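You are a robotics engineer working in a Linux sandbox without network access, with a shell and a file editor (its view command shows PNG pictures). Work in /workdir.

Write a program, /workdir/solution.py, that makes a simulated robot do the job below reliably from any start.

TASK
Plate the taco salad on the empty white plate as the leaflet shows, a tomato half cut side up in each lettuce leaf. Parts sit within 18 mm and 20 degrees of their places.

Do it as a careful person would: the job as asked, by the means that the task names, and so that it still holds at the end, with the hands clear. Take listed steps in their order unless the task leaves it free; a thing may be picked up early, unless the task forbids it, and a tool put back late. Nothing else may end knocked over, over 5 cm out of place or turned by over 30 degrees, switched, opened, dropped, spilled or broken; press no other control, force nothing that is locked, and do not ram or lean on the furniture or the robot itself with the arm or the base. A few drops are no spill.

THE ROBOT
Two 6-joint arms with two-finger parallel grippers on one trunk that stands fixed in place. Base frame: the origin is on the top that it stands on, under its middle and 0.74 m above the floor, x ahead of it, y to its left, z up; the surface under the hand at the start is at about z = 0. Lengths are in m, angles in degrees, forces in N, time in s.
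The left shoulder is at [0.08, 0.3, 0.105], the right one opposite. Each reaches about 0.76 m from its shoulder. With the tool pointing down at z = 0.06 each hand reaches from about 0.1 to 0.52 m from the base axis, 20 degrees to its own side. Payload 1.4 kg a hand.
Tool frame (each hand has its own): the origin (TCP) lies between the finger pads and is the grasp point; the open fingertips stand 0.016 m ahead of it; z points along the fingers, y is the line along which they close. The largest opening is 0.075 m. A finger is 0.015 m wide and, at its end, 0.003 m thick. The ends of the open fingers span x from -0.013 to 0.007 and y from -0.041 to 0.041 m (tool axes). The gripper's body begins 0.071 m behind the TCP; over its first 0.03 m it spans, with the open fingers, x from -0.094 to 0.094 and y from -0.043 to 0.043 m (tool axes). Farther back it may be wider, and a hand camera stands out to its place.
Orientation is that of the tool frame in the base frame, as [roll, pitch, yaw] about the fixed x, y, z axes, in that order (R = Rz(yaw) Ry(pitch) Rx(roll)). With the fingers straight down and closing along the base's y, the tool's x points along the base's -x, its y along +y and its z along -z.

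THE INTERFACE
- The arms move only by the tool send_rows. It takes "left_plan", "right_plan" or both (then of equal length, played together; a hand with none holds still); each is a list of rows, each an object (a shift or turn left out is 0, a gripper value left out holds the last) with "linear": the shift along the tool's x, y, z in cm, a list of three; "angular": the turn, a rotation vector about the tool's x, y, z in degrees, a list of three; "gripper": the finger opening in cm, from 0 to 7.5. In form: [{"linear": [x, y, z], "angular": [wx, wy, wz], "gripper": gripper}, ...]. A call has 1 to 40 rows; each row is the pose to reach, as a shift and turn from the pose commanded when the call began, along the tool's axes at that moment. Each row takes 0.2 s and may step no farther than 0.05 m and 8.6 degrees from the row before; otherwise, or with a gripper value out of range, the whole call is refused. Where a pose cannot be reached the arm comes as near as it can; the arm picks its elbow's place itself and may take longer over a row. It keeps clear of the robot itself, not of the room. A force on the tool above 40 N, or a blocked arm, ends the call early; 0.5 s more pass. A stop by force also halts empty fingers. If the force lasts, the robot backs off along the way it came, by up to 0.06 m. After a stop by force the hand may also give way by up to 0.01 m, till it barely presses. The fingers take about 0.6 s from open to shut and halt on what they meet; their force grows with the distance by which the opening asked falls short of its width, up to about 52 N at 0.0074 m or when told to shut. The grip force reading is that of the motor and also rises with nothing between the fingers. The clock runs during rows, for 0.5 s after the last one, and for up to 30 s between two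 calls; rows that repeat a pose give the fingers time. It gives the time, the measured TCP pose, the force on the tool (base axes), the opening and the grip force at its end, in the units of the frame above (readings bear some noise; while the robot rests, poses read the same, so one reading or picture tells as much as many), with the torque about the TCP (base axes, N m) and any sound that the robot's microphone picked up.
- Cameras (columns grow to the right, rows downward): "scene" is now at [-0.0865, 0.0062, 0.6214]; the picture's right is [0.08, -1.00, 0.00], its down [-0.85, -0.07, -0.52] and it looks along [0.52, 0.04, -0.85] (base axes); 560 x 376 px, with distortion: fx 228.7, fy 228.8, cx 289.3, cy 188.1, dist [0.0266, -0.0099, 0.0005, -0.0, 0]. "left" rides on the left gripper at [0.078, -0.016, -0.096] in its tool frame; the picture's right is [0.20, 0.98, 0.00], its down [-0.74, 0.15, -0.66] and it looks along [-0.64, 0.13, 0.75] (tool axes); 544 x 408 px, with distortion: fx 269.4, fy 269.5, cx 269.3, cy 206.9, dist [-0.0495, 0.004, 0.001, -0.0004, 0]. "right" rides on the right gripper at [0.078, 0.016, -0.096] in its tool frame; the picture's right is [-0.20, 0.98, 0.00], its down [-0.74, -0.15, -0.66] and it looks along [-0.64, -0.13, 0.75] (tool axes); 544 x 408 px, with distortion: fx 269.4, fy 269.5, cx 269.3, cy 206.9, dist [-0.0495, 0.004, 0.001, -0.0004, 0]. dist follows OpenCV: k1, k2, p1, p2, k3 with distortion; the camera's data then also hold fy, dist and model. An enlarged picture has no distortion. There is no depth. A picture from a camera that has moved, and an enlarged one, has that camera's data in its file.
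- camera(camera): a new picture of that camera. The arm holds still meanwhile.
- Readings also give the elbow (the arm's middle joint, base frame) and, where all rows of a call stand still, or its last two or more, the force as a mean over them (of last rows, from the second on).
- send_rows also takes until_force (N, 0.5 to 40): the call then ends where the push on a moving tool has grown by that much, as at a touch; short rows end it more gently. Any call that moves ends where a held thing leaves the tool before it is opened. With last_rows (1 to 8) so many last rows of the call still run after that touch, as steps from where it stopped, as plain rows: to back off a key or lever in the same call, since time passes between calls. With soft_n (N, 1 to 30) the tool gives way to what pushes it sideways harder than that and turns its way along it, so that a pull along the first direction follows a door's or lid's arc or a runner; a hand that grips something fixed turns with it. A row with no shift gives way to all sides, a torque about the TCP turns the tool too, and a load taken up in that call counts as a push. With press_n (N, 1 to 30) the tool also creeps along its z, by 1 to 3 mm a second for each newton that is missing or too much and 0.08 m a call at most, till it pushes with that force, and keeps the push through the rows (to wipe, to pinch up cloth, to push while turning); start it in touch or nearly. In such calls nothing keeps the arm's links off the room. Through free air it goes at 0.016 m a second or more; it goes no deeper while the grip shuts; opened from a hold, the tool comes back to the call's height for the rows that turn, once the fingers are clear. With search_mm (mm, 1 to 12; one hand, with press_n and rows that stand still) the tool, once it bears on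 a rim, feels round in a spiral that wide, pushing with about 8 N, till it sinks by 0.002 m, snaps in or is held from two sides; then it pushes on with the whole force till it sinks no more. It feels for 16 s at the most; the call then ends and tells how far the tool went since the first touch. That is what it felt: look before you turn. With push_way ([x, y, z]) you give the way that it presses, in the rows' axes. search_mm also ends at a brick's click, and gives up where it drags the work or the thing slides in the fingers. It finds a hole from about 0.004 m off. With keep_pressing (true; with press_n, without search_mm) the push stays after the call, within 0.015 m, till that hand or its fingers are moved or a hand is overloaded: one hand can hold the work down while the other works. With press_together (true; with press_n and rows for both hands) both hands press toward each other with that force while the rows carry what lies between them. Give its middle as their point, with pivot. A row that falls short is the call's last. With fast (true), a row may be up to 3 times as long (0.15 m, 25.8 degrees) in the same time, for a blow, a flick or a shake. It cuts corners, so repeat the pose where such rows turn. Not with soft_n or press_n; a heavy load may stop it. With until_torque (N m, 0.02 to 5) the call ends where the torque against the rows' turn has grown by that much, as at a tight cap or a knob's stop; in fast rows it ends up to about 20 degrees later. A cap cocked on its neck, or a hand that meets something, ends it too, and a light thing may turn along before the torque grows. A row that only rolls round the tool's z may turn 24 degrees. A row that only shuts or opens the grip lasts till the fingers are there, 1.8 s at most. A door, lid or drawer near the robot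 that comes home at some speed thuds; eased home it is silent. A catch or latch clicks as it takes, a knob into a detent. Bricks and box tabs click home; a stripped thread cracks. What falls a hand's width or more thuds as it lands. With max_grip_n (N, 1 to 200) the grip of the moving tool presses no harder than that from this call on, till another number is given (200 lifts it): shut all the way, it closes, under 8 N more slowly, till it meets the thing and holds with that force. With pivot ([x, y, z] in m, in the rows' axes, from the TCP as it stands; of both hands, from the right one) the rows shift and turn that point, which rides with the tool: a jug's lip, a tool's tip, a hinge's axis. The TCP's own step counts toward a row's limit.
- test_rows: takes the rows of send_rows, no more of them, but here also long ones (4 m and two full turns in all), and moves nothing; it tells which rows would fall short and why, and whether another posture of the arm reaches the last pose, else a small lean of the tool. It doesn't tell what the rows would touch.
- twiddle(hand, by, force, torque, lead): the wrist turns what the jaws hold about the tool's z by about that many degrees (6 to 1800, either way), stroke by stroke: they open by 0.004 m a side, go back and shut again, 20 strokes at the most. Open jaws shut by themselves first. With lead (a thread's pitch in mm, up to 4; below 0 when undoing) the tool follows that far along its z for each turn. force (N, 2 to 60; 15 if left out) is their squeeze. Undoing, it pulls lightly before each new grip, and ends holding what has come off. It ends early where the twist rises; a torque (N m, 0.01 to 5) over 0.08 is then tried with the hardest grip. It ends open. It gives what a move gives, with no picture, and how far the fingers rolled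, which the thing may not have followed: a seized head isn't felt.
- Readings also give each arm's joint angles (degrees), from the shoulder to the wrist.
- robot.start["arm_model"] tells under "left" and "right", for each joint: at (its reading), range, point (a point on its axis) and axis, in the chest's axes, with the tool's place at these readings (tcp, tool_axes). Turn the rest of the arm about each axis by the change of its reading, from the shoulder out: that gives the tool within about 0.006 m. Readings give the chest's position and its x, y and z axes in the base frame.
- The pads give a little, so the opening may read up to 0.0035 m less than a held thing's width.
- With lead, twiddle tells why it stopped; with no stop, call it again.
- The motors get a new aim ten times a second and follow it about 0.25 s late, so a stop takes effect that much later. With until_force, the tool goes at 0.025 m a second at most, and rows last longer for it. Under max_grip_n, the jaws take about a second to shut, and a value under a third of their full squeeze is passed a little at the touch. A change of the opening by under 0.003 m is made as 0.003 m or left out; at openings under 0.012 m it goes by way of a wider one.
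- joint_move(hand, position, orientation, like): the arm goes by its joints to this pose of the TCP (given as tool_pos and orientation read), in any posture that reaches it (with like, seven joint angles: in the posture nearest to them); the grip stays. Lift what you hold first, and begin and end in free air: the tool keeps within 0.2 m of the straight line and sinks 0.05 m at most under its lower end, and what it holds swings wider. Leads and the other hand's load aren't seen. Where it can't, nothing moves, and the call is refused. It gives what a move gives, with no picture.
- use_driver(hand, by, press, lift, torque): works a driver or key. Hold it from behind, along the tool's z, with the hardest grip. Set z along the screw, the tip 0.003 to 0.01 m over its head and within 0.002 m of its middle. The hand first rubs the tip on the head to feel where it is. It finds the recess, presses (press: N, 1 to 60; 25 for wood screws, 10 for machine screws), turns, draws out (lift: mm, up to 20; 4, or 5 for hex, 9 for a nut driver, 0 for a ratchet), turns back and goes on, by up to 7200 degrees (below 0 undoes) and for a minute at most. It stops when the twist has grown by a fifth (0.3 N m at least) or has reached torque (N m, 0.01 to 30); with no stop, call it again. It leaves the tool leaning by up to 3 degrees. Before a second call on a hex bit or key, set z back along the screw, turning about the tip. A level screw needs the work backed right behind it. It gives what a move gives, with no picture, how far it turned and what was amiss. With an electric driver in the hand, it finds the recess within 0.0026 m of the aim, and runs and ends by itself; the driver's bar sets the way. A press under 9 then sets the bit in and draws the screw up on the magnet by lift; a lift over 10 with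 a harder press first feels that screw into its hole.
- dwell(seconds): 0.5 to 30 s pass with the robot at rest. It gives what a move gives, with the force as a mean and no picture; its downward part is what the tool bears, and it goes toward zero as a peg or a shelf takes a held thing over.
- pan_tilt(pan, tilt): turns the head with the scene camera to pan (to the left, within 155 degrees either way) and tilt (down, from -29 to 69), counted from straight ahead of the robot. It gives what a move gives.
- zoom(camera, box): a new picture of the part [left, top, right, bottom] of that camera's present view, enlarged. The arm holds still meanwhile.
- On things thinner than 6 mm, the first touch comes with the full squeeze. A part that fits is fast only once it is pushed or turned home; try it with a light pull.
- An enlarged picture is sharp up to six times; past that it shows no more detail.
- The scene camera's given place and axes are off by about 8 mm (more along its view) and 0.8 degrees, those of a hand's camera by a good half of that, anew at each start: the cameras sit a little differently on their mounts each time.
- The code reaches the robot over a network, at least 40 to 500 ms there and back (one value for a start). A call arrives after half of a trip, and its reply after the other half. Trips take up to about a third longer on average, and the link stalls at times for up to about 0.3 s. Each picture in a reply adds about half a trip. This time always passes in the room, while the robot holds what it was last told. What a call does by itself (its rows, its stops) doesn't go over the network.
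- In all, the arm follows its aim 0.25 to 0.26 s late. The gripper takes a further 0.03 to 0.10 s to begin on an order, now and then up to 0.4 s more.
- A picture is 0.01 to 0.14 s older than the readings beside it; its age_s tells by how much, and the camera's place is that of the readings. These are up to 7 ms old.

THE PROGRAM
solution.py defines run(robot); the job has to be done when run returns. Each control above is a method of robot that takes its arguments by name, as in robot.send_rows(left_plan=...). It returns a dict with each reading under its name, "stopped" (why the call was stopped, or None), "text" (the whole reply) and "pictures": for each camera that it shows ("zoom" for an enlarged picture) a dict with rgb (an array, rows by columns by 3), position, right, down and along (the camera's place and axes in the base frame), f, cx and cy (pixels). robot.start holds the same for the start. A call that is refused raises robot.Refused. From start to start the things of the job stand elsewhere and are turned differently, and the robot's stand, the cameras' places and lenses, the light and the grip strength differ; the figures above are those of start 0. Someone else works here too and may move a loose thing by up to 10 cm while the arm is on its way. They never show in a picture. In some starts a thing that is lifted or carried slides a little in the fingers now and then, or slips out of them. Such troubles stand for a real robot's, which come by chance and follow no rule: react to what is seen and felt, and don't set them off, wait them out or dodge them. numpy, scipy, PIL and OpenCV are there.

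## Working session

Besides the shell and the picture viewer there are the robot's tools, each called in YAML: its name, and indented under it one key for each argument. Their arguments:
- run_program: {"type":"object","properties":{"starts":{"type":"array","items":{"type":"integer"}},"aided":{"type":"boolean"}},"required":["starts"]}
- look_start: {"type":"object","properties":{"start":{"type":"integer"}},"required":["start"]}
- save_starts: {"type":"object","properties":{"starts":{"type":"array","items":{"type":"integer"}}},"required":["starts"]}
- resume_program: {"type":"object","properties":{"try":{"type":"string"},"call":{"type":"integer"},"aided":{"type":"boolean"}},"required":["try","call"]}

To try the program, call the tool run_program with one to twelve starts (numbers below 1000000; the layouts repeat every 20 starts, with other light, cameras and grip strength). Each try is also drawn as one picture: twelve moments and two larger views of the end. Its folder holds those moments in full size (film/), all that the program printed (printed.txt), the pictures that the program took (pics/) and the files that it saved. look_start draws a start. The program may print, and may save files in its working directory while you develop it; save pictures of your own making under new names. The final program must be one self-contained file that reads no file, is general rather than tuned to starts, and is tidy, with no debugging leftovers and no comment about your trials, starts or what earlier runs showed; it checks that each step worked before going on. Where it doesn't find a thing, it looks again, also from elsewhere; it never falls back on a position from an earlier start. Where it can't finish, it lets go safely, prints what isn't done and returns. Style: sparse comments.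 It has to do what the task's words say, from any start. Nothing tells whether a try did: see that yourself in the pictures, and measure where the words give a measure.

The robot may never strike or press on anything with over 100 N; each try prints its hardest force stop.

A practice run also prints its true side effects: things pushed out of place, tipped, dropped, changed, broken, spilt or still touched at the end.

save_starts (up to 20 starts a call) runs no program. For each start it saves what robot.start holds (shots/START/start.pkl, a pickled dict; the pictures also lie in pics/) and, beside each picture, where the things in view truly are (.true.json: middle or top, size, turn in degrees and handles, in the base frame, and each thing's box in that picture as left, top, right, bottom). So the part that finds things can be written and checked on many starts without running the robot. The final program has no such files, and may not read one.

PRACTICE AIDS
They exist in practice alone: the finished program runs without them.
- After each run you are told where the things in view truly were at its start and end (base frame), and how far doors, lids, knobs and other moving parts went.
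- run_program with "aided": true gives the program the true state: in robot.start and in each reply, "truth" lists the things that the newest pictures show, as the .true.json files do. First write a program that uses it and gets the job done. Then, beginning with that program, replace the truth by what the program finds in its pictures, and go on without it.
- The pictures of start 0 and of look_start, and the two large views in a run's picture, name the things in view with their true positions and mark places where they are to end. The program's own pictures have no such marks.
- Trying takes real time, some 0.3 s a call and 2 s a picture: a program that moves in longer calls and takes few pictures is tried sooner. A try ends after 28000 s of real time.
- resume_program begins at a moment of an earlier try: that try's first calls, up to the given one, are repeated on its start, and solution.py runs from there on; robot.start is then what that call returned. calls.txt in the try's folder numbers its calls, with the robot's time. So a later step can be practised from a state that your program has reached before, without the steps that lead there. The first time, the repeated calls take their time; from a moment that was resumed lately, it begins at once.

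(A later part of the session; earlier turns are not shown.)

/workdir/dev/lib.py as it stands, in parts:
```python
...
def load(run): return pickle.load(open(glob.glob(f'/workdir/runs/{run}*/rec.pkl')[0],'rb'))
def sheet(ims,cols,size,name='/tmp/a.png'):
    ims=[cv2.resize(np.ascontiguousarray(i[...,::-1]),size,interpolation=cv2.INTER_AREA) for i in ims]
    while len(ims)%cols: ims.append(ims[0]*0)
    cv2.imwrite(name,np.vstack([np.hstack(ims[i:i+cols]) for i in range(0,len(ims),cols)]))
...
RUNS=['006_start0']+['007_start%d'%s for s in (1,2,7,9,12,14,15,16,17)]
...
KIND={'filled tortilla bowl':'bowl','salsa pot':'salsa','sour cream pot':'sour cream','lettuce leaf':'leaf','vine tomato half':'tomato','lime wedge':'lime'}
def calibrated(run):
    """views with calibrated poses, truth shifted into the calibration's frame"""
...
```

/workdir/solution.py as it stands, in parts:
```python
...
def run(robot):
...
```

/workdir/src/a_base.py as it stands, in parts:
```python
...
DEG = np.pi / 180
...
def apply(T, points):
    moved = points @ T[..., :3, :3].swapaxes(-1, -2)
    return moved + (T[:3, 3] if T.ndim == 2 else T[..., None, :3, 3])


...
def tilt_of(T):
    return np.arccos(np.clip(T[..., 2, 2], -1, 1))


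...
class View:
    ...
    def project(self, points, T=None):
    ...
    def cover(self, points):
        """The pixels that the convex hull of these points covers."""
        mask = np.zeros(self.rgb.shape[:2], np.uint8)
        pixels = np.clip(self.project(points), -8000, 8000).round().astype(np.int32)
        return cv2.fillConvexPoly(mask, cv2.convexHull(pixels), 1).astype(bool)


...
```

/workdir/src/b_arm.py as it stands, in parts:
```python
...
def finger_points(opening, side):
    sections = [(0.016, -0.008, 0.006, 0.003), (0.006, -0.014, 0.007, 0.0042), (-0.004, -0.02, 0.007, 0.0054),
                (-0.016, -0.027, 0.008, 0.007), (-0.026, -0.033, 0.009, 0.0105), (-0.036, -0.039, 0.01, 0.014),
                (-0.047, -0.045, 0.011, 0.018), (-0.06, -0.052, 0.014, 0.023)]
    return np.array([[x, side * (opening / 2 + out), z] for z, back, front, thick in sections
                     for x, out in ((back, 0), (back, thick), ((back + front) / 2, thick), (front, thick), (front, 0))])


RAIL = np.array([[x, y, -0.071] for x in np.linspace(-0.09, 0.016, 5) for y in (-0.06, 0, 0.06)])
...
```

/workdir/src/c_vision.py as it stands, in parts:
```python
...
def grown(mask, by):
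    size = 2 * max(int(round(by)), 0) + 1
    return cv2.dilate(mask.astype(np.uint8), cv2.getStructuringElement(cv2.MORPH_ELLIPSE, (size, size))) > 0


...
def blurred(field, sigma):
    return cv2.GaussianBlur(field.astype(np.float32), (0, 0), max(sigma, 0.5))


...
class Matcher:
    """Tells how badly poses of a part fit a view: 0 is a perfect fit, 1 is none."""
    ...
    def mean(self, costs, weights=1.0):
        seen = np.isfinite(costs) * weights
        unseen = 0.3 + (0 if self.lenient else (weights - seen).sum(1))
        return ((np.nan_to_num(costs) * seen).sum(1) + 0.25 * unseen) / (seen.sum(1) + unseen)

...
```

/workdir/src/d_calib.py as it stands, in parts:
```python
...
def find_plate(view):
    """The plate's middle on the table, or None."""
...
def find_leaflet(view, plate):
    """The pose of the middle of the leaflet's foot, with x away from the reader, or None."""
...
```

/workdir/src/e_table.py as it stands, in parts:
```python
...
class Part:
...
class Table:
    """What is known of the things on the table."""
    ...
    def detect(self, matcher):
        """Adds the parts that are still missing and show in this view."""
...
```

```bash
cd /workdir; cat src/d_calib.py src/f_plan.py
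```

```text
# ------------------------------------------------ plate, leaflet, calibration

FLOOR, BOARD = 0.006, 0.007
PLATE_RIM = ring(0.146, 0.0225, count=144)
SHEET = np.array([[0.0, 0.21, 0.003], [0.0, -0.21, 0.003], [0.146, -0.21, 0.266], [0.146, 0.21, 0.266]])
FINGERTIPS = np.array([[0.004, -0.0397, 0.016], [0.004, 0.0397, 0.016]])


def best_on_grid(score, centre, steps, counts):
    axes = [c + s * np.arange(-n, n + 1) for c, s, n in zip(centre, steps, counts)]
    grid = np.stack(np.meshgrid(*axes), -1).reshape(-1, len(axes))
    scores = np.concatenate([score(part) for part in np.array_split(grid, len(grid) // 4000 + 1)])
    return grid[scores.argmax()], scores.max()


def woodiness(view):
    """High on wood, low on china; not a number on food and on the robot's dark parts."""
    red, green, blue = cv2.split(cv2.GaussianBlur(view.rgb.astype(np.float32), (0, 0), 0.8))
    other = (np.maximum(red, blue) < 45) | (green > 1.1 * red) | (red > 2.2 * green)
    return np.where(grown(other, 2) | view.blocked, np.nan, (red - blue) / (red + blue + 10))


def rim_edges(view, T, plate, reach):
    """Points of the plate's rim, with where they show in the picture and the edge's normal there."""
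    points = (PLATE_RIM + plate)[(PLATE_RIM + plate - T[:3, 3]) @ T[:3, 2] > 0.04]
    pixels = view.project(points, T)
    along = view.project(points + np.cross(UP, points - plate) * 0.01, T) - pixels
    normals = along[:, ::-1] * [-1, 1] / (np.linalg.norm(along, axis=1, keepdims=True) + 1e-9)
    steps = np.arange(-reach - 1.25, reach + 1.3, 0.25)
    profile = sample(woodiness(view), pixels[:, None] + steps[:, None] * normals[:, None])
    rise = np.nan_to_num(profile[:, 10:] - profile[:, :-10])
    found = rise.max(1) > 0.12
    return points[found] - plate, (pixels + steps[rise.argmax(1) + 5, None] * normals)[found], normals[found]


def rim_misfit(view, T, plate, edges):
    points, pixels, normals = edges
    return ((view.project(points + plate, T) - pixels) * normals).sum(1)


def find_plate(view):
    """The plate's middle on the table, or None."""
    field = woodiness(view)

    def score(spots):
        inner, outer = (sample(field, view.project(np.c_[spots, np.zeros(len(spots))][:, None]
                                                   + ring(r, 0.0225, count=36))) for r in (0.138, 0.154))
        return np.nan_to_num(np.clip(outer - inner, -0.2, 0.2)).mean(1)

    xy, strength = best_on_grid(score, (0.36, 0.0), (0.006, 0.006), (48, 64))
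    if strength < 0.08:
        return None
    scale = view.focal[0] / np.linalg.norm(view.T[:3, 3] - [*xy, 0])
    for reach in (0.012 * scale, 0.005 * scale):
        edges = rim_edges(view, view.T, np.r_[xy, 0], reach)
        xy = least_squares(lambda p: rim_misfit(view, view.T, np.r_[p, 0], edges), xy, loss='soft_l1').x
    return np.r_[xy, 0]


def find_leaflet(view, plate):
    """The pose of the middle of the leaflet's foot, with x away from the reader, or None."""
    blue = np.log(cv2.GaussianBlur(view.rgb[..., 2].astype(np.float32), (0, 0), 0.8) + 5)
    sides = np.roll(SHEET, -1, 0) - SHEET
    outline = (SHEET + np.linspace(0.05, 0.95, 12)[:, None, None] * sides).reshape(-1, 3)
    inward = np.tile(np.roll(sides / np.linalg.norm(sides, axis=1, keepdims=True), -1, 0), (12, 1))

    def contrast(rows, band):
        turn = rot_z(rows[:, 2])
        T = pose(turn, plate) @ pose(rot(np.outer(rows[:, 3], [0, 1, 0])), rows[:, :3] * [1, 1, 0])
        inner, outer = (sample(blue, view.project(apply(T, outline + side * band * inward))) for side in (1, -1))
        return np.nan_to_num(np.tanh((inner - outer) / 0.35)).mean(1)

    best, _ = best_on_grid(lambda rows: contrast(rows, 0.01),
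                           (0.2, 0, 0, 0), (0.012, 0.015, 4 * DEG, 0), (11, 11, 18, 0))
    for step in (0.004, 0.002, 0.001):
        best, strength = best_on_grid(lambda rows: contrast(rows, 0.003 + step), best,
                                      step * np.array([1, 1, 4, 5]), (5, 4, 4, 3))
    return pose(rot_z(best[2]), plate) @ pose(p=best[:3] * [1, 1, 0]) if strength > 0.45 else None


def fingertips(view, T):
    """Where the tips of the open fingers show against the plate, given the camera's pose in the tool frame."""
    grey = cv2.GaussianBlur(view.rgb.max(2).astype(np.float32), (0, 0), 0.7)
    tips = np.full((2, 2), np.nan)
    for tip, (u, v) in zip(tips, view.project(FINGERTIPS, T).astype(int)):
        window = grey[v - 35:v + 50, u - 35:u + 35]
        dark = window < (np.percentile(window, 3) + np.median(window)) / 2 - 0.1 * np.median(window)
        fingers = [blob for blob in blobs(dark, 60) if blob[-1].any() and not blob[0].any()]
        if fingers:
            rows, columns = np.nonzero(max(fingers, key=np.sum))
            tip[:] = columns[rows <= rows.min() + 2].mean() + u - 35, rows.min() - 0.5 + v - 35
    return tips


def match_rim(view, plate, tcp, spread, reaches):
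    """The plate's rim in a hand's picture, and the shift and turn of the hand that explain it."""
    def moved(x):
        return nudged(pose(p=tcp), x) @ pose(p=-tcp) @ view.T

    x, spread = np.zeros(6), np.repeat(spread, 3)
    for reach in reaches:
        edges = rim_edges(view, moved(x), plate, reach)
        x = least_squares(lambda x: np.r_[rim_misfit(view, moved(x), plate, edges) / 3, x / spread / 3], x,
                          loss='cauchy', f_scale=max(reach / 15, 0.25), x_scale=spread, ftol=1e-3).x
    return edges, x


def plate_colour(view, plate):
    inside = view.cover(ring(0.1, FLOOR) + plate)
    bright = view.rgb.max(2) > 0.7 * np.percentile(view.rgb.max(2)[inside], 80)
    return np.median(view.rgb[inside & bright], 0)


def calibrate(head, rounds):
    """Fits the joints' offsets and the cameras' seats to the plate's rim and the fingertips.

    A round is an arm, its views of the plate with the poses read, and a view from the head."""
    data = []
    for arm, shots, overview in rounds:
        plate = find_plate(overview)
        tips = np.nanmedian([fingertips(view, inv(read) @ view.given) for view, read in shots], 0)
        data.append((plate, tips, rim_edges(overview, overview.T, plate, 0.005 * overview.focal[0] / 0.7),
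                     [match_rim(view, plate, read[:3, 3], (0.02, 0.15), (45, 30, 20, 10, 5, 3))[0]
                      for view, read in shots]))
    spread = np.r_[[0.006] * 3, [0.01] * 3, np.tile(np.r_[[0.1] * 2, [0.035] * 6, [0.004] * 3, [0.007] * 3], len(rounds))]

    def misfit(x):
        result = [x / spread]
        for (arm, shots, overview), (plate, tips, rim, edges), y in zip(rounds, data, x[6:].reshape(-1, 14)):
            plate, seat = plate + [y[0], y[1], 0], nudged(arm.mount, y[8:]) @ inv(arm.mount)
            T = nudged(head.view.given, x[:6]) @ inv(head.view.given) @ overview.given
            result.append(rim_misfit(overview, T, plate, rim) * 60 / overview.focal[0])
            for (view, read), seen in zip(shots, edges):
                T = arm.true_pose(read, y[2:8]) @ seat @ inv(read) @ view.given
                result.append(rim_misfit(view, T, plate, seen) * 0.1)
            result.append(np.nan_to_num(view.project(FINGERTIPS, seat @ inv(read) @ view.given) - tips).ravel())
        return np.concatenate(result)

    fit = least_squares(misfit, np.zeros(len(spread)), x_scale=spread, loss='soft_l1', ftol=1e-4)
    head.seat = inv(head.view.given) @ nudged(head.view.given, fit.x[:6])
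    for (arm, _, _), y in zip(rounds, fit.x[6:].reshape(-1, 14)):
        arm.offsets, arm.seat = y[2:8], nudged(arm.mount, y[8:]) @ inv(arm.mount)
    log('calibration', [(np.degrees(y[2:8]), y[8:11] * 1e3) for y in fit.x[6:].reshape(-1, 14)], fit.cost)  #D


# ---------------------------------------------------------------- planning

# The leaflet's steps: each part with its bearing from the plate's middle, counted from the far side.
STEPS = [[('bowl', None)],
         [('leaf', 0), ('leaf', 68), ('leaf', -68)],
         [('tomato', 0), ('tomato', 68), ('tomato', -68)],
         [('sour cream', -156), ('salsa', 156)],
         [('lime', 115), ('lime', -115)]]
CIRCLE = 0.091
FACING = {'bowl': -90 * DEG, 'leaf': 90 * DEG, 'lime': -90 * DEG}
PERIOD = {'bowl': 45 * DEG, 'leaf': 180 * DEG, 'lime': 360 * DEG}
FOOTPRINT = {'bowl': (0.059, 0.059), 'leaf': (0.0425, 0.023), 'lime': (0.023, 0.014), 'tomato': (0.0155, 0.0155),
             'salsa': (0.0225, 0.0225), 'sour cream': (0.0225, 0.0225)}
# Width between the fingers, squeeze, and how far the part may lean when it is set down.
HOLDS = {'bowl': (0.005, 12, 0), 'leaf': (0.046, 4, 12), 'lime': (0.042, 4, 8), 'tomato': (0.031, 4, 20),
         'salsa': (0.045, 8, 3), 'sour cream': (0.045, 8, 3)}
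NEVER = 1e3


def grasps(kind):
    """Tool poses in the part's frame, by style and spin; those of one style differ by the part's symmetry."""
    def grasp(spin, roll, pitch, point, depth):
        R = rot_z(spin * DEG) @ rot([roll * DEG, 0, 0]) @ rot([0, pitch * DEG, 0]) @ DOWN
        return pose(R, point + R @ [0.002, 0, depth - 0.016])

    pitches = (-30, -20, -10, 0, 10, 20, 30)
    if kind == 'bowl':
        return np.array([[grasp(valley + side * 90, side * roll, pitch, heading(valley * DEG) * 0.0485 + 0.019 * UP, 0.008)]
                         for valley in np.arange(22.5, 360, 45) for side in (-1, 1)
                         for roll in (10, 20, 28) for pitch in pitches])
    if kind == 'lime':
        return np.array([[grasp(spin, roll, pitch, np.array([0, -0.0045, -0.004]), 0.004)]
                         for spin in (-90, 90) for roll in (-5, 0, 5) for pitch in (-55, -45, *pitches, 45, 55)])
    if kind == 'leaf':
        return np.array([[grasp(spin, roll, pitch, 0.01 * UP, 0.013) for spin in (0, 180)]
                         for roll in (-8, 0, 8) for pitch in pitches])
    if kind == 'tomato':
        return np.array([[grasp(spin, roll, pitch, 0.007 * UP, 0.0095) for spin in range(0, 360, 15)]
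                         for roll in (-10, 0, 10) for pitch in (-50, -40, *pitches, 40, 50)])
    return np.array([[grasp(spin, roll, pitch, 0.005 * UP, 0.011) for spin in range(0, 360, 15)]
                     for roll in (-4, 0, 4) for pitch in pitches])


GRASPS = {kind: grasps(kind) for kind in STOCK}


def turn_from(T, poses):
    return 0.0 if T is None else np.linalg.norm(rotvec(poses[..., :3, :3] @ T[:3, :3].T), axis=-1)


class Planner:
    """Chooses grasps and set-down poses that the arms reach with room to spare."""

    def __init__(self, table, arms):
        self.table, self.arms, self.failed = table, arms, []
        self.feet = [arm.chain.base for arm in arms]

    def clearance(self, points, part, around, shift=0.0):
        """How far these sets of points stay from all but this part; around is the pose that it has or gets."""
        table = self.table
        points = points - shift
        x, y, z = np.moveaxis(apply(inv(table.leaflet), points), -1, 0)
        least = np.maximum(0.48 * z - 0.88 * x - 0.012, np.abs(y) - 0.22)
        least = np.minimum(least, 2 * (np.hypot(points[..., 0], points[..., 1]) - 0.05))
        for foot in self.feet:
            aside = np.linalg.norm(points[..., :2] - foot[:2], axis=-1) - 0.068
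            least = np.minimum(least, 2 * np.maximum(aside, z - 0.17))
        out = np.linalg.norm(points[..., :2] - table.plate[:2], axis=-1)
        least = np.minimum(least, np.maximum(np.abs(out - 0.142) - 0.004, z - 0.022))
        for other in table.parts:
            if other is not part and gap(other.T, around) < 0.26:
                a, b = FOOTPRINT[other.kind]
                x, y, _ = np.moveaxis((points - other.T[:3, 3]) @ rot_z(yaw_of(other.T)), -1, 0)
                size = np.hypot(x / a, y / b) + 1e-6
                aside = (size - 1) * size / (np.hypot(x / a ** 2, y / b ** 2) + 1e-6)
                if part.kind == 'tomato' and holds(other, around):
                    aside = np.abs(aside) - 0.002
                least = np.minimum(least, np.maximum(aside, z - other.points[:, 2].max()))
        return least.min(-1)

    def hand_room(self, tools, opening, part, around, shift=0.0):
        points = np.vstack([finger_points(opening, -1), finger_points(opening, 1), BODY])
        points = apply(tools, np.vstack([points, points[:80:2] - 0.025 * UP]))
        return np.minimum(self.clearance(points, part, around, shift), points[:, 80:80 + len(BODY), 2].min(1) - 0.015)

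    def costs(self, arm, tools, extra, opening, part, around, level, wanted, shift=0.0):
        """The cost of each tool pose, from its reach, its tilt and the room round the hand."""
        slack = arm.slack(tools)[1]
        tips = apply(tools, np.array([[x, side * opening / 2, 0.016] for x in (-0.006, 0.005) for side in (-1, 1)]))
        cost = (extra + (np.arccos(-tools[:, 2, 2].clip(-1, 1)) / (22 * DEG)) ** 2 + NEVER * (slack < 0)
                + np.maximum(0, 1 - slack / (6 * DEG)) ** 2
                + (np.maximum(0, level + 0.003 - tips[..., 2].min(1)) / 0.002) ** 2)
        order = np.argsort(cost)
        cost[order[600:]] += NEVER
        order = order[cost[order] < NEVER]
        if len(order):
            room = self.hand_room(tools[order], opening, part, around, shift)
            cost[order] += (np.maximum(0, wanted - room) / 0.0025) ** 2
        return cost

    def set_down(self, arm, part, grasp, target, free, keep=None):
        """The cheapest way to stand the part on the target with this grasp: its cost and the tool's pose."""
        kind, (width, _, lean) = part.kind, HOLDS[part.kind]
        period = 15 * DEG if free or kind not in PERIOD else PERIOD[kind]
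        spins = wrap(np.arange(round(2 * np.pi / period)) * period)
        leans = np.vstack([[0, 0, 0], *(ring(lean * DEG * share, 0, count=8) for share in (0.5, 1) if lean)])
        nudges = np.zeros((1, 3))
        if kind in ('leaf', 'lime') and not free:
            nudges = np.vstack([nudges, ring(0.0035, 0, count=8)]) @ target[:3, :3].T
        level = apply(target, SHAPES[kind])[:, 2].min()
        poses = resting(kind, pose(rot(leans) @ (target[:3, :3] @ rot_z(spins))[:, None], target[:3, 3]), level)
        poses = shifted(poses[:, :, None], nudges)
        extra = ({'bowl': 1.5, 'lime': 1.0}.get(kind, 0) * np.sqrt(np.abs(spins))[:, None, None] * (2 if kind == 'bowl' else 1)
                 + 1.5 * (np.linalg.norm(leans, axis=1)[:, None] / (max(lean, 1) * DEG)) ** 2
                 + 0.7 * nudges.any(1)).ravel()
        tools = poses.reshape(-1, 4, 4) @ grasp
        cost = self.costs(arm, tools, extra + turn_from(keep, tools), width + 0.007, part, target, level, 0.005)
        return cost.min(), tools[cost.argmin()]

    def transfer(self, arm, part, target, free=False, shift=0.0, keep=None):
        """The cheapest way for this arm to bring the part to the target: its cost and the tool's pose at the pick."""
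        styles = GRASPS[part.kind]
        tools = (part.T @ styles).reshape(-1, 4, 4)
        extra = turn_from(keep, tools) + sum(3 * np.exp(-(turn_from(T, tools) / 0.4) ** 2)
                                             for T in self.failed if gap(T, part.T) < 0.07)
        picks = self.costs(arm, tools, extra, HOLDS[part.kind][0] + 0.011, part, part.T,
                           part.points[:, 2].min(), 0.006, shift).reshape(styles.shape[:2])
        best = (NEVER, None)
        for style in np.argsort(picks.min(1)):
            if picks[style].min() < best[0]:
                grasp = styles[style, picks[style].argmin()]
                cost = picks[style].min() + self.set_down(arm, part, grasp, target, free)[0]
                if cost < best[0]:
                    best = (cost, part.T @ grasp)
        return best

    def halfway(self, part, target):
        """A free spot that both arms reach, before the plate or on it."""
        table = self.table
        grid = np.array([[x, y, 0.0] for x in np.arange(-0.3, 0.11, 0.015) for y in np.arange(-0.15, 0.151, 0.015)])
        size, out = max(FOOTPRINT[part.kind]), np.linalg.norm(grid, axis=1)
        keep = (out < 0.125 - min(FOOTPRINT[part.kind]) - 0.005) | (out > 0.15 + size) & (grid[:, 0] < 0)
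        spots, on_plate = apply(table.layout, grid[keep]), out[keep] < 0.13
        room = np.array([min([gap(other.T, pose(p=spot)) - max(FOOTPRINT[other.kind]) for other in table.parts
                              if other is not part] + [np.linalg.norm(spot) - 0.08]) for spot in spots])
        far = np.max([np.abs(np.linalg.norm(spots - arm.chain.base, axis=1) - 0.32) for arm in self.arms], 0)
        cost = (far / 0.08) ** 2 + (np.maximum(0, size + 0.03 - room) / 0.015) ** 2 + 1.0 * on_plate
        best = cost.argmin()
        return resting(part.kind, pose(target[:3, :3], spots[best]), FLOOR * on_plate[best])

    def route(self, arm, part, start, end):
        """Poses that carry the part low, and round the bowl, from above one tool pose to above another."""
        grasp = inv(part.T) @ start
        stops = [start, end]
        for bowl in (other for other in self.table.parts if other.kind == 'bowl' and other is not part):
            direct = arm.between(start, end)
            if np.linalg.norm(direct[:, :2, 3] - bowl.T[:2, 3], axis=1).min() < 0.08:
                ways = np.array([start[:2, 3], end[:2, 3], arm.chain.base[:2]]) - bowl.T[:2, 3]
                way = [1, 1, 0.2] @ (ways / np.linalg.norm(ways, axis=1, keepdims=True))
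                stops.insert(1, pose(direct[40, :3, :3], bowl.T[:3, 3] + 0.13 * np.r_[way / np.linalg.norm(way), 0]))
        shape = apply(inv(grasp), SHAPES[part.kind][::4])
        for height in (0.04, 0.052, 0.075):
            raised = [shifted(T, UP * (height - apply(T, shape)[:, 2].min())) for T in stops]
            path = arm.leaned(np.concatenate([arm.between(A, B)[2::3] for A, B in zip(raised, raised[1:])]))
            if all(min(self.clearance(apply(T, shape), part, T), self.hand_room(T[None], arm.width, part, T)[0]) > 0.007
                   for T in path):
                break
        return raised
```

```bash
cd /workdir; cat src/g_main.py dev/spy.py dev/lib.py dev/t_det.py dev/ed.py
```

```text
# ----------------------------------------------------------------- the job

class Cook:
    def __init__(self, robot):
        self.robot = robot
        self.head = Head(robot)
        self.arms = [Arm(robot, side) for side in ('left', 'right')]
        self.table = Table(self.head)
        self.planner = Planner(self.table, self.arms)
        self.tries = {place: 0 for step in STEPS for place in step}

    def park(self):
        for arm in self.arms:
            arm.park()

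    def find_setting(self):
        """Finds the plate and the leaflet."""
        table = self.table
        for pan, tilt in ((8, 54), (-20, 50), (35, 50), (8, 40)):
            self.robot.pan_tilt(pan=pan, tilt=tilt)
            view = self.head.look()
            table.plate = find_plate(view)
            table.leaflet = None if table.plate is None else find_leaflet(view, table.plate)
            if table.leaflet is not None:
                self.head.white = plate_colour(view, table.plate)
                return
        raise Trouble('the plate or the leaflet was not found')

    def view_plate(self, arm):
        """Views of the plate from the hand and from the head, taken while the plate stood still."""
        table = self.table
        for _ in range(4):
            x, y, _ = table.plate - arm.chain.base
            shots = []
            for roll, back, height in ((-1.2, 0.07, 0.1), (0.0, 0.08, 0.11), (1.2, 0.07, 0.1), (0.3, 0.075, 0.075)):
                yaw = np.arctan2(y, x) + roll * np.sign(arm.chain.base[1])
                arm.move(pose(rot_z(yaw) @ DOWN, table.plate - back * heading(yaw) + height * UP), grip=0.075)
                shots.append((arm.look(), arm.read))
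            arm.park()
            if np.linalg.norm(table.follow_plate(self.head.look())) < 0.004:
                arm.white = np.mean([plate_colour(view, table.plate) for view, _ in shots], 0)
                return arm, shots, self.head.zoom(ring(0.17, 0.02) + table.plate)
        raise Trouble('the plate does not stand still')

    def prepare(self):
        self.park()
        self.find_setting()
        calibrate(self.head, [self.view_plate(arm) for arm in self.arms])
        self.table.follow_plate(self.head.look())
        found = find_leaflet(self.head.view, self.table.plate)
        self.table.leaflet = self.table.leaflet if found is None else found

    def target(self, place):
        """The pose that the leaflet shows for this place; a tomato's is the middle of the leaf that lies there."""
        kind, bearing = place
        angle = (bearing or 0) * DEG
        T = self.table.layout @ pose(rot_z(angle + FACING.get(kind, 0)), heading(angle) * CIRCLE * (bearing is not None))
        leaf = self.occupant(('leaf', bearing), 2.5) if kind == 'tomato' else None
        if leaf:
            return resting(kind, pose(T[:3, :3], leaf.T[:3, 3]), FLOOR + LEAF_FLOOR)
        return resting(kind, T, FLOOR)

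    def fault(self, part, place):
        """How far the part is from this place, where 1 is a good half of what is allowed."""
        target = self.target(place)
        turn = wrap(yaw_of(part.T) - yaw_of(target), PERIOD[part.kind]) if part.kind in ('leaf', 'lime') else 0.0
        return max(gap(part.T, target) / 0.01, np.hypot(turn, tilt_of(part.T)) / (12 * DEG))

    def occupant(self, place, leeway=None):
        leeway = leeway or 1 + 0.2 * min(max(self.tries[place] - 1, 0), 2)
        return next((part for part in self.table.parts if part.kind == place[0] and self.fault(part, place) < leeway), None)

    def open_places(self):
        """The places still to be filled in the first step that has any."""
        for step in STEPS:
            places = [place for place in step if not self.occupant(place) and self.tries[place] < 5]
            if places:
                return places
        return []

    def choose(self, places):
        """The next thing to move: the place, the part, the arm, and where it is to be set down."""
        settled = [self.occupant(place, None if tries < 5 else 3) for place, tries in self.tries.items()]
        pairs = [(place, part) for place in places for part in self.table.parts
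                 if part.kind == place[0] and part not in settled]
        if not pairs:
            return None
        place, nearest = min(pairs, key=lambda pair: gap(pair[1].T, self.target(pair[0])))
        target = self.target(place)
        parts = [nearest] if np.linalg.norm(nearest.T[:2, 3] - self.table.plate[:2]) < 0.15 else [
            part for at, part in pairs if at == place]
        options = [(self.planner.transfer(arm, part, target)[0] + 8 * gap(part.T, target), part, arm, None)
                   for part in parts for arm in self.arms]
        if min(option[0] for option in options) > 7:
            spot = self.planner.halfway(nearest, target)
            if gap(spot, nearest.T) > 0.06 or min(option[0] for option in options) > NEVER:
                options += [(self.planner.transfer(arm, nearest, spot, True)[0] + 6 + 8 * gap(nearest.T, target),
                             nearest, arm, spot) for arm in self.arms]
        log('options', place, [(round(o[0], 1), o[2].side[0], o[3] is not None) for o in options])  #D
        return (place, *min(options, key=lambda option: option[0])[1:])

    def pick(self, arm, part, target, free):
        """Takes the part and gives the tool's pose at the grasp."""
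        width, squeeze, _ = HOLDS[part.kind]
        shift, tool = np.zeros(3), self.planner.transfer(arm, part, target, free)[1]
        for _ in range(3):
            if tool is None:
                raise Trouble(f'the {part.kind} is out of reach')
            hover = shifted(tool, 0.06 * UP)
            if arm.parked:
                arm.move(shifted(hover, UP * max(0, 0.125 - hover[2, 3])), hover, grip=0.075)
            else:
                arm.move(shifted(arm.tool, 0.02 * UP), shifted(hover, 0.02 * UP), hover)
            before = part.T
            matcher = Matcher(arm.look(part.surroundings(0.03)), part.T[:3, 3])
            seen = self.table.track(matcher, part, 0.01, 0.5)
            log('  hover', part.kind, seen, part.verdict, 'shift', (part.T - before)[:3, 3] * 1e3, 'z', round(part.points[:, 2].min() * 1e3, 1), 'tilt', round(tilt_of(part.T) / DEG), truth_of(part))  #D
            keep_view('hover', matcher.view, part, before, arm)  #D
            if not seen:
                raise Trouble(f'the {part.kind} is not where it was')
            shift += (part.T - before)[:3, 3] * [1, 1, 0]
            planned, tool = tool, self.planner.transfer(arm, part, target, free, shift, tool)[1]
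            if tool is not None and gap(tool, planned) < 0.02 and turn_from(planned, tool) < 25 * DEG:
                break
        else:
            raise Trouble(f'no grasp on the {part.kind}')
        self.planner.failed.append(tool)
        room = self.planner.hand_room(tool[None], width + 0.011, part, part.T, shift)[0]
        opening = width + 2 * np.clip(room + 0.002, 0.004, 0.011)
        log('  grasp tilt', np.round(np.degrees(np.arccos(-tool[2, 2]))), 'room', round(room * 1e3), 'opening', round(opening * 1e3))  #D
        arm.move(shifted(tool, -0.04 * tool[:3, 2]), grip=opening, speed=0.1)
        if not arm.approach(tool, -0.02 * tool[:3, 2]):
            raise Trouble(f'the hand did not get to the {part.kind}')
        arm.grip(0.0, squeeze)
        log('  shut', arm.width, arm.reply[arm.side + '_grasp_force'])  #D
        if abs(arm.width + 0.003 - width) > 0.007:
            raise Trouble(f'the fingers missed the {part.kind}')
        self.planner.failed.pop()
        return arm.tool

    def in_hand(self, arm, part, grasp, view):
        """The grasp as the hand's camera shows it."""
        expected = arm.tool @ inv(grasp)
        matcher = Matcher(view, expected[:3, 3])
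        spread = np.array([0.005, 0.002, 0.004, 0.1, 0.25, 0.1])
        local = inv(arm.tool)

        def cost(poses):
            change = np.hstack([(poses - expected)[:, :3, 3], rotvec(poses[:, :3, :3] @ expected[:3, :3].T)])
            change = (change.reshape(-1, 2, 3) @ local[:3, :3].T).reshape(-1, 6) / spread
            return matcher.misfit(part.kind, poses) + 0.006 * np.log1p(change ** 2).sum(1)

        T = search(cost, expected, np.repeat([0.004, 0.15], 3), 22)
        verdict = matcher.verdict(part.kind, T)
        log('  in hand', round(verdict, 2), local[:3, :3] @ (T - expected)[:3, 3] * 1e3, np.degrees(local[:3, :3] @ rotvec(T[:3, :3] @ expected[:3, :3].T)), arm.width, truth_of(Part(part.kind, T)))  #D
        keep_view('hand', view, Part(part.kind, T), expected, arm)  #D
        return inv(T) @ arm.tool if verdict < 1.2 else grasp

    def carry(self, arm, part, start, end):
        width = arm.width
        stops = self.planner.route(arm, part, start, end)
        log('  carry', len(stops), stops[-1][2, 3])  #D
        if not arm.move(*stops, speed=0.15) or arm.width < width - 0.008:
            raise Trouble(f'the {part.kind} slipped')

    def hand_error(self, arm, view):
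        """How far the hand truly is from where it is reckoned, by the plate's rim."""
        edges, x = match_rim(view, self.table.plate, arm.tool[:3, 3], (0.004, 0.012), (14, 7, 3))
        log('  rim', len(edges[0]), x[:3] * 1e3, np.degrees(x[3:]))  #D
        return x[:3] * (len(edges[0]) > 20)

    def put(self, arm, part, place, spot, start):
        grasp, tool = inv(part.T) @ start, None
        for _ in range(4):
            target = self.target(place) if spot is None else spot
            planned, (cost, tool) = tool, self.planner.set_down(arm, part, grasp, target, spot is not None, tool)
            log('  set down', round(cost, 1), 'tilt', np.round(np.degrees(np.arccos(-tool[2, 2]))), 'lean', round(tilt_of(tool @ inv(grasp)) / DEG), 'off', ((tool @ inv(grasp)) - target)[:3, 3] * 1e3)  #D
            if cost > 60 and spot is None:
                spot = self.planner.halfway(part, target)
                cost, tool = self.planner.set_down(arm, part, grasp, spot, True)
            if planned is not None and gap(tool, planned) < 0.015 and turn_from(planned, tool) < 20 * DEG:
                break
            self.carry(arm, part, start, tool)
            start = arm.tool
            self.follow_plate()
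            view = arm.look()
            grasp = self.in_hand(arm, part, grasp, view)
            part.T = start @ inv(grasp)
            error = self.hand_error(arm, view)
        tool = shifted(tool, 0.001 * UP - error)
        arm.move(shifted(tool, UP * (arm.tool[2, 3] - tool[2, 3])), speed=0.1)
        arm.approach(tool, 0.014 * UP)
        part.T = shifted(arm.tool @ inv(grasp), error)
        self.let_go(arm)
        arm.move(shifted(arm.tool, 0.025 * UP), grip=0.075)
        view = arm.look()
        view.T = shifted(view.T, self.hand_error(arm, view))
        part.T = resting(part.kind, pose(rot_z(yaw_of(part.T)), part.T[:3, 3]), apply(target, SHAPES[part.kind])[:, 2].min())
        seen = self.table.track(Matcher(view, part.T[:3, 3]), part, 0.004, 0.3)
        log('  put', seen, part.verdict, (part.T - target)[:3, 3] * 1e3, 'yaw', round(wrap(yaw_of(part.T) - yaw_of(target), np.pi) / DEG), 'tilt', round(tilt_of(part.T) / DEG), truth_of(part))  #D
        keep_view('put', view, part, target, arm)  #D

    def follow_plate(self):
        """Moves what lies on the plate along with it, if it has been moved."""
        table = self.table
        plate = find_plate(self.head.look())
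        if plate is not None and np.linalg.norm(plate - table.plate) > 0.006:
            log('  plate moved', (plate - table.plate) * 1e3)  #D
            for part in table.parts:
                if gap(part.T, table.layout) < 0.14:
                    part.T = shifted(part.T, plate - table.plate)
            table.plate = plate

    def let_go(self, arm):
        arm.grip(min(max(arm.width + 0.009, 0.016), 0.075))
        tool = arm.tool
        arm.move(shifted(tool, -0.025 * tool[:3, 2]), shifted(tool, 0.025 * UP - 0.025 * tool[:3, 2]), speed=0.08)

    def work(self):
        self.prepare()
        for _ in range(45):
            self.park()
            self.table.survey()
            report(self)  #D
            places = self.open_places()
            if not places:
                break
            choice = self.choose(places)
            if choice is None:
                self.tries[places[0]] += 1
                continue
            place, part, arm, spot = choice
            self.tries[place] += 1 if spot is None else 0.25
            try:
                start = self.pick(arm, part, self.target(place) if spot is None else spot, spot is not None)
                self.put(arm, part, place, spot, start)
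            except Trouble as trouble:
                print(f'{trouble}; trying again')
                self.let_go(arm)


def run(robot):
    robot = Spy(robot)  #D
    cook = Cook(robot)
    atexit.register(final, cook)  #D
    cook.work()
    cook.park()
    final(cook)  #D


import pickle, time, atexit
VIEWS = []


def keep_view(label, view, part, before, arm):
    VIEWS.append(dict(label=label, view=dict(view.__dict__), kind=part.kind, T=part.T, before=before, tool=arm.tool, width=arm.width, side=arm.side, truth=TRUE['things'], n=TRUE['robot'].n))


np.set_printoptions(linewidth=200, suppress=True, precision=1, legacy='1.25')
VERB = 1
TRUE = {'things': [], 'robot': None, 'calls': []}
KIND = {'filled tortilla bowl': 'bowl', 'salsa pot': 'salsa', 'sour cream pot': 'sour cream', 'lettuce leaf': 'leaf', 'vine tomato half': 'tomato', 'lime wedge': 'lime'}


def log(*a, level=1):
    if level <= VERB:
        print(*[np.round(x, 2) if isinstance(x, tuple) and x and isinstance(x[0], float) and 0 else ('(%.2f %.2f)' % x if isinstance(x, tuple) and x and isinstance(x[0], (float, np.floating)) else x) for x in a])


class Spy:
    def __init__(self, robot):
        self.r, self.start, self.Refused = robot, robot.start, robot.Refused
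        self.n = 0
        TRUE['robot'] = self

    def __getattr__(self, name):
        def call(**k):
            reply = getattr(self.r, name)(**k)
            self.n += 1
            if reply.get('truth') and reply.get('pictures'):
                TRUE['things'] = reply['truth']
            if reply.get('stopped'):
                print('  STOP', self.n, reply['stopped'])
            for line in reply['text'].split('\n'):
                if 'sound' in line or 'heard' in line:
                    print('  SOUND', self.n, line)
            TRUE['calls'].append((name, k, {a: b for a, b in reply.items() if a != 'text'}))
            return reply
        return call


def truth_of(part):
    near = [t for t in TRUE['things'] if KIND.get(t['name']) == part.kind]
    if not near:
        return ''
    t = min(near, key=lambda t: np.linalg.norm(np.array(t['centre']) - part.T[:3, 3]))
    return f"| err {(part.T[:3, 3] - t['centre']) * 1e3} yaw {wrap(yaw_of(part.T) / DEG - t['yaw'], 180):.0f} ttilt {t['tilt']} z {t['centre'][2]}"


def report(cook):
    t = cook.table
    out = []
    for place in cook.tries:
        p = cook.occupant(place, 3)
        if p:
            out.append(f"{place[0][:3]}{cook.fault(p, place):.1f}/{p.verdict[0]:.1f}")
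    worst = max(t.parts, key=lambda p: p.verdict[0])
    print('SURVEY', TRUE['robot'].n, len(t.parts), t.missing() or '', 'worst', worst.kind, round(worst.verdict[0], 2), ' '.join(out))


def final(cook):
    atexit.unregister(final)
    pickle.dump(VIEWS, open('views.pkl', 'wb'))
    pickle.dump((dict(TRUE['robot'].start), TRUE['calls']), open('calls.pkl', 'wb'))
    print('FINAL tries', {k: v for k, v in cook.tries.items() if v > 1.3}, 'cpu', round(time.process_time()))
import pickle,glob,sys,os
for _f in sorted(glob.glob('/workdir/src/[a-y]_*.py')): exec(compile(open(_f).read(),_f,'exec'))
VERB=1
def log(*a,level=1):
    if level<=VERB: print(*a)
np.set_printoptions(linewidth=200,suppress=True,precision=1,legacy='1.25')
def load(run): return pickle.load(open(glob.glob(f'/workdir/runs/{run}*/rec.pkl')[0],'rb'))
def sheet(ims,cols,size,name='/tmp/a.png'):
    ims=[cv2.resize(np.ascontiguousarray(i[...,::-1]),size,interpolation=cv2.INTER_AREA) for i in ims]
    while len(ims)%cols: ims.append(ims[0]*0)
    cv2.imwrite(name,np.vstack([np.hstack(ims[i:i+cols]) for i in range(0,len(ims),cols)]))
class FakeRobot:
    def __init__(s,st): s.start=st
RUNS=['006_start0']+['007_start%d'%s for s in (1,2,7,9,12,14,15,16,17)]
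def loadr(run): return pickle.load(open(f'/workdir/runs/{run}/rec.pkl','rb'))
def white(rec,st,cam):
    r=[r for r in rec if r['cam']==cam and r['what'] in('all','calib')][0]
    v=View(r['pic']); m=v.cover(ring(0.08,0)+np.array(st['truth'][0]['centre']))&(v.rgb.max(2)>70)
    return np.median(v.rgb[m],0)
KIND={'filled tortilla bowl':'bowl','salsa pot':'salsa','sour cream pot':'sour cream','lettuce leaf':'leaf','vine tomato half':'tomato','lime wedge':'lime'}
def calibrated(run):
    """views with calibrated poses, truth shifted into the calibration's frame"""
    st,rec=loadr(run); seat,c=pickle.load(open(f'/tmp/cal_{run}.pkl','rb'))
    arms={s:Arm(FakeRobot(st),s) for s in c}; full=View(rec[0]['pic']); out=[]
    for r in rec:
        v=View(r['pic'])
        if r['cam']=='scene': v.T=full.given@seat@inv(full.given)@v.given
        else:
            a=arms[r['cam']]; v.tool=a.true_pose(r['read'],c[a.side][0]); v.T=v.tool@c[a.side][1]@inv(r['read'])@v.given
        v.white=white(rec,st,r['cam']); r['view']=v
    return st,rec
from lib import *
import lib
lib.VERB=0
res=[]
for run in [RUNS[int(i)] for i in sys.argv[1].split(',')]:
    st,rec=calibrated(run); sv=rec[0]['view']; tb=Table(None); tb.plate=find_plate(sv); tb.leaflet=find_leaflet(sv,tb.plate)
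    for r in rec:
        if r['what'] in('all','calib','gripper') or (r['cam']!='scene' and r.get('zoom')): continue
        v=r['view']; c=np.array(r['t']['centre'])*[1,1,0]
        if r['cam']!='scene':
            own=v.cover(apply(v.tool,RAIL))|v.cover(apply(v.tool,finger_points(.075,1)))|v.cover(apply(v.tool,finger_points(.075,-1)))
            v.blocked=grown(grown(own,7)&((blurred(v.rgb,.8)/v.white).max(2)<.3),2)
        M=Matcher(v,c); tb.parts=[]
        def fit(m,kind,T,reach,f=Table.fit):
            T,ver=f(tb,m,kind,T,reach); tr=r.get('truth') or st['truth']
            ok=any(KIND.get(t['name'])==kind and np.linalg.norm(np.array(t['centre'])[:2]-T[:2,3])<0.025 for t in tr+st['truth'])
            whole=(np.abs(v.project(Part(kind,T).points)/v.size-.5)<.5).all()
            if whole: res.append((kind,ok,ver,run,r['what'],r['cam']))
            return T,9
        tb.fit=fit; tb.detect(M)
for k in STOCK:
    t=sorted(x[2] for x in res if x[0]==k and x[1]); f=sorted(x[2] for x in res if x[0]==k and not x[1])
    print(k,len(t),'true',(np.percentile(t,[50,80])*100).round(),(np.array(t[-6:])*100).round(),'false',(np.array(f[:6])*100).round())
def sub(f,*pairs):
    f='/workdir/'+f; s=open(f).read()
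    for a,b in zip(pairs[::2],pairs[1::2]):
        assert a in s,(f,a[:60]); s=s.replace(a,b)
    open(f,'w').write(s)
def cut(f,a,b,new):
    f='/workdir/'+f; s=open(f).read(); i=s.index(a); j=s.index(b,i) if b else len(s); open(f,'w').write(s[:i]+new+s[j:])
```

View /workdir/start0/pics/000_scene.png

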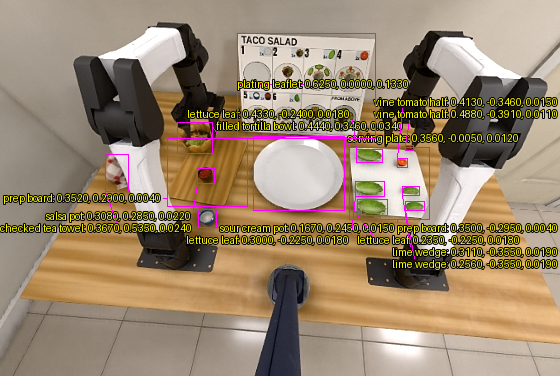

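```bash
cd /workdir/dev; nproc; free -g | head -2; ls /tmp/cal_*; cat > t_det.py <<'E'
from lib import *
import lib
from multiprocessing import Pool
lib.VERB=0
def crop(v,kind,T,txt):
    P=Part(kind,T); px=v.project(P.points); c=px.mean(0); r=max(np.ptp(px,axis=0).max()*1.0,10)
    A=np.array([[100/r,0,100-c[0]*100/r],[0,100/r,100-c[1]*100/r]])
    im=cv2.warpAffine(np.ascontiguousarray(v.rgb),A,(200,200))
    h=cv2.convexHull((px@A[:,:2].T+A[:,2]).astype(np.int32)); cv2.polylines(im,[h],True,(255,0,255),1)
    cv2.putText(im,txt,(2,12),0,.4,(0,0,255),1); return im
def one(run):
    res=[]
    st,rec=calibrated(run); sv=rec[0]['view']; tb=Table(None); tb.plate=find_plate(sv); tb.leaflet=find_leaflet(sv,tb.plate)
    for i,r in enumerate(rec):
        if r['what'] in('all','calib','gripper') or (r['cam']!='scene' and r.get('zoom')): continue
        v=r['view']; c=np.array(r['t']['centre'])*[1,1,0]
        if r['cam']!='scene':
            own=v.cover(apply(v.tool,RAIL))|v.cover(apply(v.tool,finger_points(.075,1)))|v.cover(apply(v.tool,finger_points(.075,-1)))
            v.blocked=grown(grown(own,7)&((blurred(v.rgb,.8)/v.white).max(2)<.3),2)
        M=Matcher(v,c); tb.parts=[]
        def fit(m,kind,T,reach,f=Table.fit):
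            T,ver=f(tb,m,kind,T,reach); tr=r.get('truth') or st['truth']
            ok=any(KIND.get(t['name'])==kind and np.linalg.norm(np.array(t['centre'])[:2]-T[:2,3])<0.025 for t in tr+st['truth'])
            whole=(np.abs(v.project(Part(kind,T).points)/v.size-.5)<.5).all()
            if whole: res.append((kind,ok,ver,run,i,r['cam'],T,crop(v,kind,T,f'{kind[:4]} {ver*100:.0f} {run[9:]}/{i} {r["cam"][0]} t{tilt_of(T)/DEG:.0f}')))
            return T,9
        tb.fit=fit; tb.detect(M)
    return res
cv2.setNumThreads(1)
res=sum(Pool(4).map(one,RUNS),[])
pickle.dump(res,open('/tmp/det.pkl','wb'))
ims=[]
for k in STOCK:
    t=sorted([x for x in res if x[0]==k and x[1]],key=lambda x:x[2]); f=sorted([x for x in res if x[0]==k and not x[1]],key=lambda x:x[2])
    V=lambda l:np.array([x[2] for x in l])*100
    print(k,len(t),'true',np.percentile(V(t),[50,80]).round(),V(t[-6:]).round(),'false',V(f[:6]).round())
    row=[x[-1] for x in t[-3:]+f[:5]]; ims+=row+[row[0]*0]*(8-len(row))
sheet(ims,8,(200,200))
E
time OMP_NUM_THREADS=1 OPENBLAS_NUM_THREADS=1 python t_det.py
```

```text
2
               total        used        free      shared  buff/cache   available
Mem:               3           0           3           0           0           3
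/tmp/cal_006_start0.pkl
/tmp/cal_007_start1.pkl
/tmp/cal_007_start12.pkl
/tmp/cal_007_start14.pkl
/tmp/cal_007_start15.pkl
/tmp/cal_007_start16.pkl
/tmp/cal_007_start17.pkl
/tmp/cal_007_start2.pkl
/tmp/cal_007_start7.pkl
/tmp/cal_007_start9.pkl
bowl 17 true [24. 30.] [28. 29. 30. 31. 34. 40.] false [15. 17. 19. 21. 22. 22.]
salsa 21 true [ 7. 11.] [10. 11. 13. 13. 16. 18.] false [ 7. 28. 36. 37. 37. 38.]
sour cream 24 true [13. 16.] [15. 17. 17. 18. 19. 20.] false [13. 13. 13. 34. 38. 38.]
leaf 109 true [11. 13.] [15. 15. 15. 18. 21. 23.] false [3. 4. 6. 6. 7. 8.]
lime 80 true [5. 7.] [ 8.  8.  9. 10. 16. 24.] false [4. 4. 5. 5. 5. 7.]
tomato 153 true [ 4. 12.] [23. 23. 24. 28. 28. 29.] false [2. 2. 2. 3. 3. 3.]
real	2m3.505s
user	3m51.852s
sys	0m8.681s
```

View /tmp/a.png

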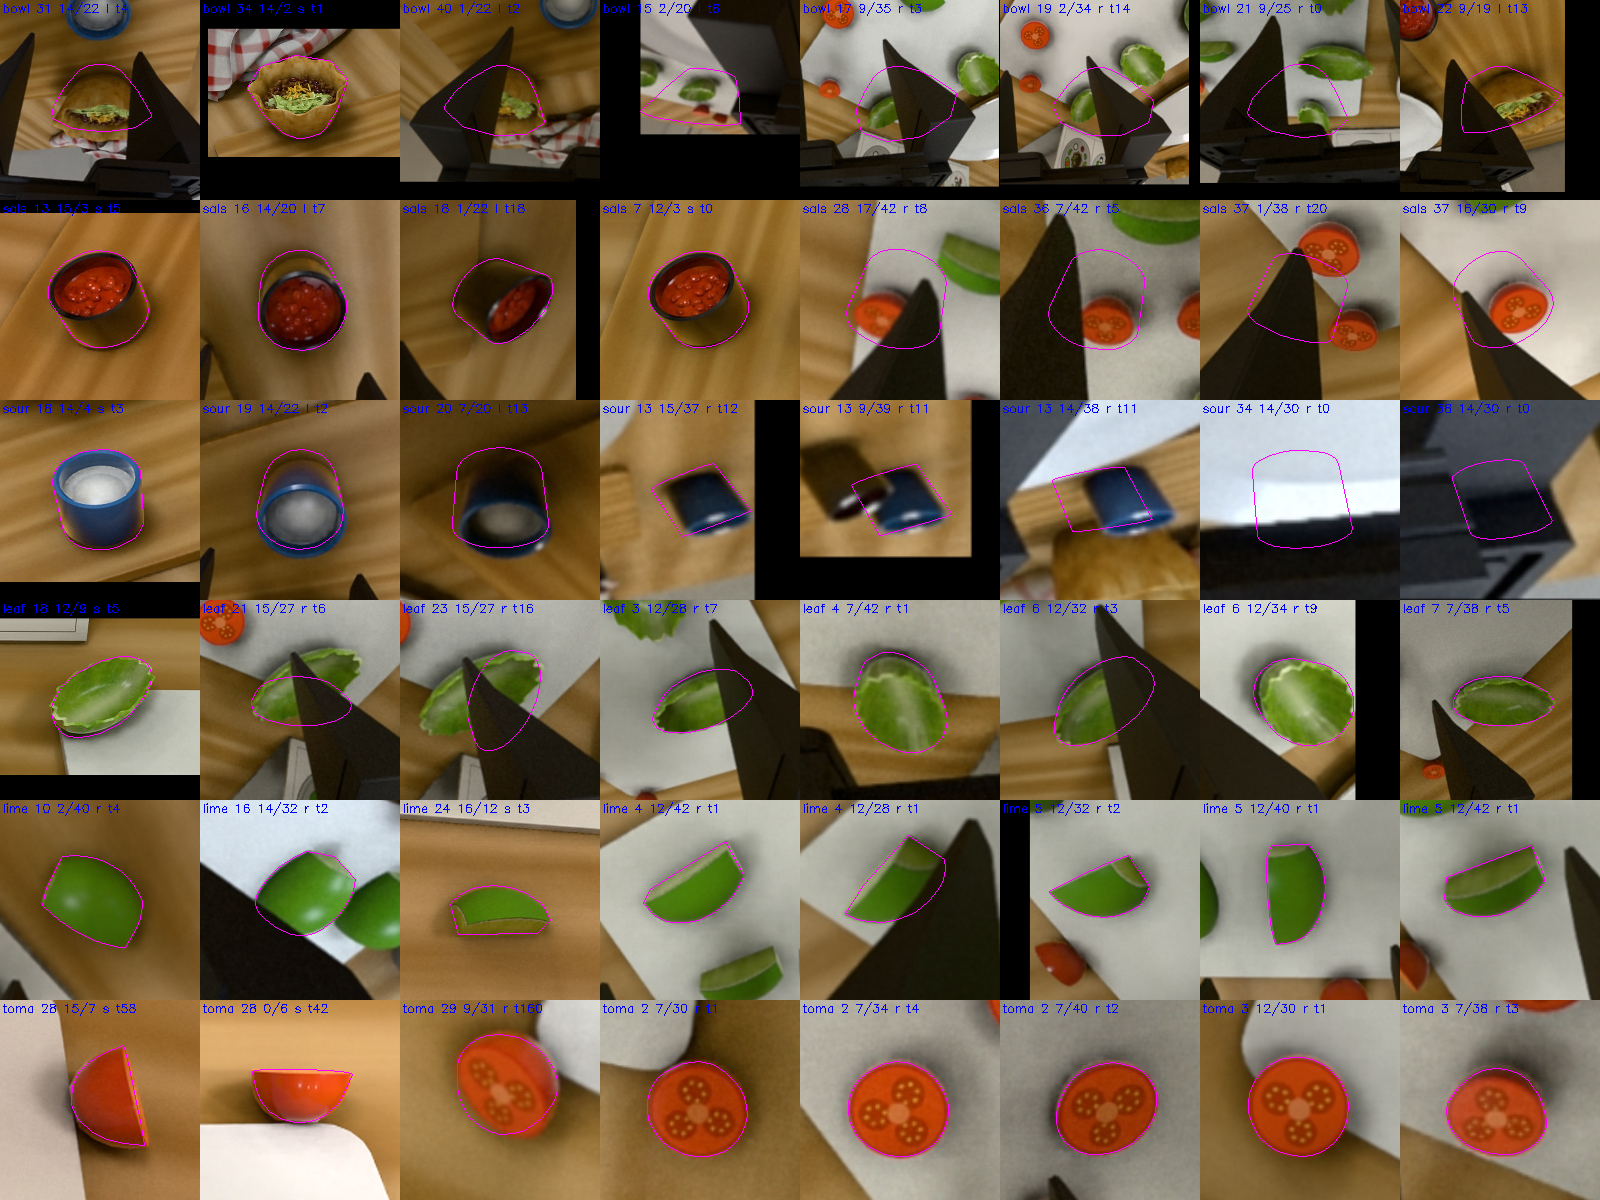

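```bash
cd /workdir/dev; cat > t_det2.py <<'E'
from lib import *
res=pickle.load(open('/tmp/det.pkl','rb')); out=[]
for run in RUNS:
    st,rec=calibrated(run)
    tr=list(st['truth'])+[r['t'] for r in rec if r.get('t')]+sum([r.get('truth') or [] for r in rec],[])
    for kind,ok,ver,rn,i,cam,T,im in res:
        if rn!=run: continue
        v=rec[i]['view']; share=1
        if cam!='scene':
            own=v.cover(apply(v.tool,RAIL))|v.cover(apply(v.tool,finger_points(.075,1)))|v.cover(apply(v.tool,finger_points(.075,-1)))
            b=grown(grown(own,7)&((blurred(v.rgb,.8)/v.white).max(2)<.3),2); c=v.cover(Part(kind,T).points); share=1-(b&c).sum()/c.sum()
            if np.linalg.norm(v.T[:3,3]-T[:3,3])>0.33: continue
        ok=any(KIND.get(t['name'])==kind and np.linalg.norm(np.array(t['centre'])[:2]-T[:2,3])<0.025 for t in tr)
        if share>.9: out.append((kind,ok,ver,im))
ims=[]
for k in STOCK:
    t=sorted([x for x in out if x[0]==k and x[1]],key=lambda x:x[2]); f=sorted([x for x in out if x[0]==k and not x[1]],key=lambda x:x[2])
    V=lambda l:np.array([x[2] for x in l])*100
    print(k,len(t),'true',np.percentile(V(t),[50,80]).round(),V(t[-6:]).round(),'false',V(f[:14]).round())
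    row=[x[-1] for x in t[-2:]+f[:1]+f[2:11:2]]; ims+=row+[row[0]*0]*(8-len(row))
sheet(ims,8,(200,200))
E
python t_det2.py
```

```text
bowl 11 true [24. 29.] [24. 25. 28. 29. 30. 34.] false [25. 26. 31. 32. 33. 33. 33. 34. 37. 44.]
salsa 21 true [ 7. 11.] [10. 11. 13. 13. 16. 18.] false [ 7. 51. 52. 53. 54. 54. 55. 58. 62. 63. 65. 65. 65. 65.]
sour cream 19 true [13. 17.] [15. 17. 17. 18. 19. 20.] false []
leaf 87 true [11. 13.] [14. 14. 15. 15. 15. 18.] false [ 4.  6.  7.  8. 10. 11. 12. 13. 14. 14. 15. 17. 21. 24.]
lime 75 true [5. 6.] [ 8.  8.  8.  9. 10. 24.] false [ 4.  5.  5.  5.  7.  7. 12. 17. 19. 19. 20. 20. 22. 22.]
tomato 134 true [ 3. 11.] [22. 23. 23. 28. 28. 29.] false [2. 2. 2. 3. 3. 3. 4. 4. 4. 4. 4. 5. 7. 7.]
```

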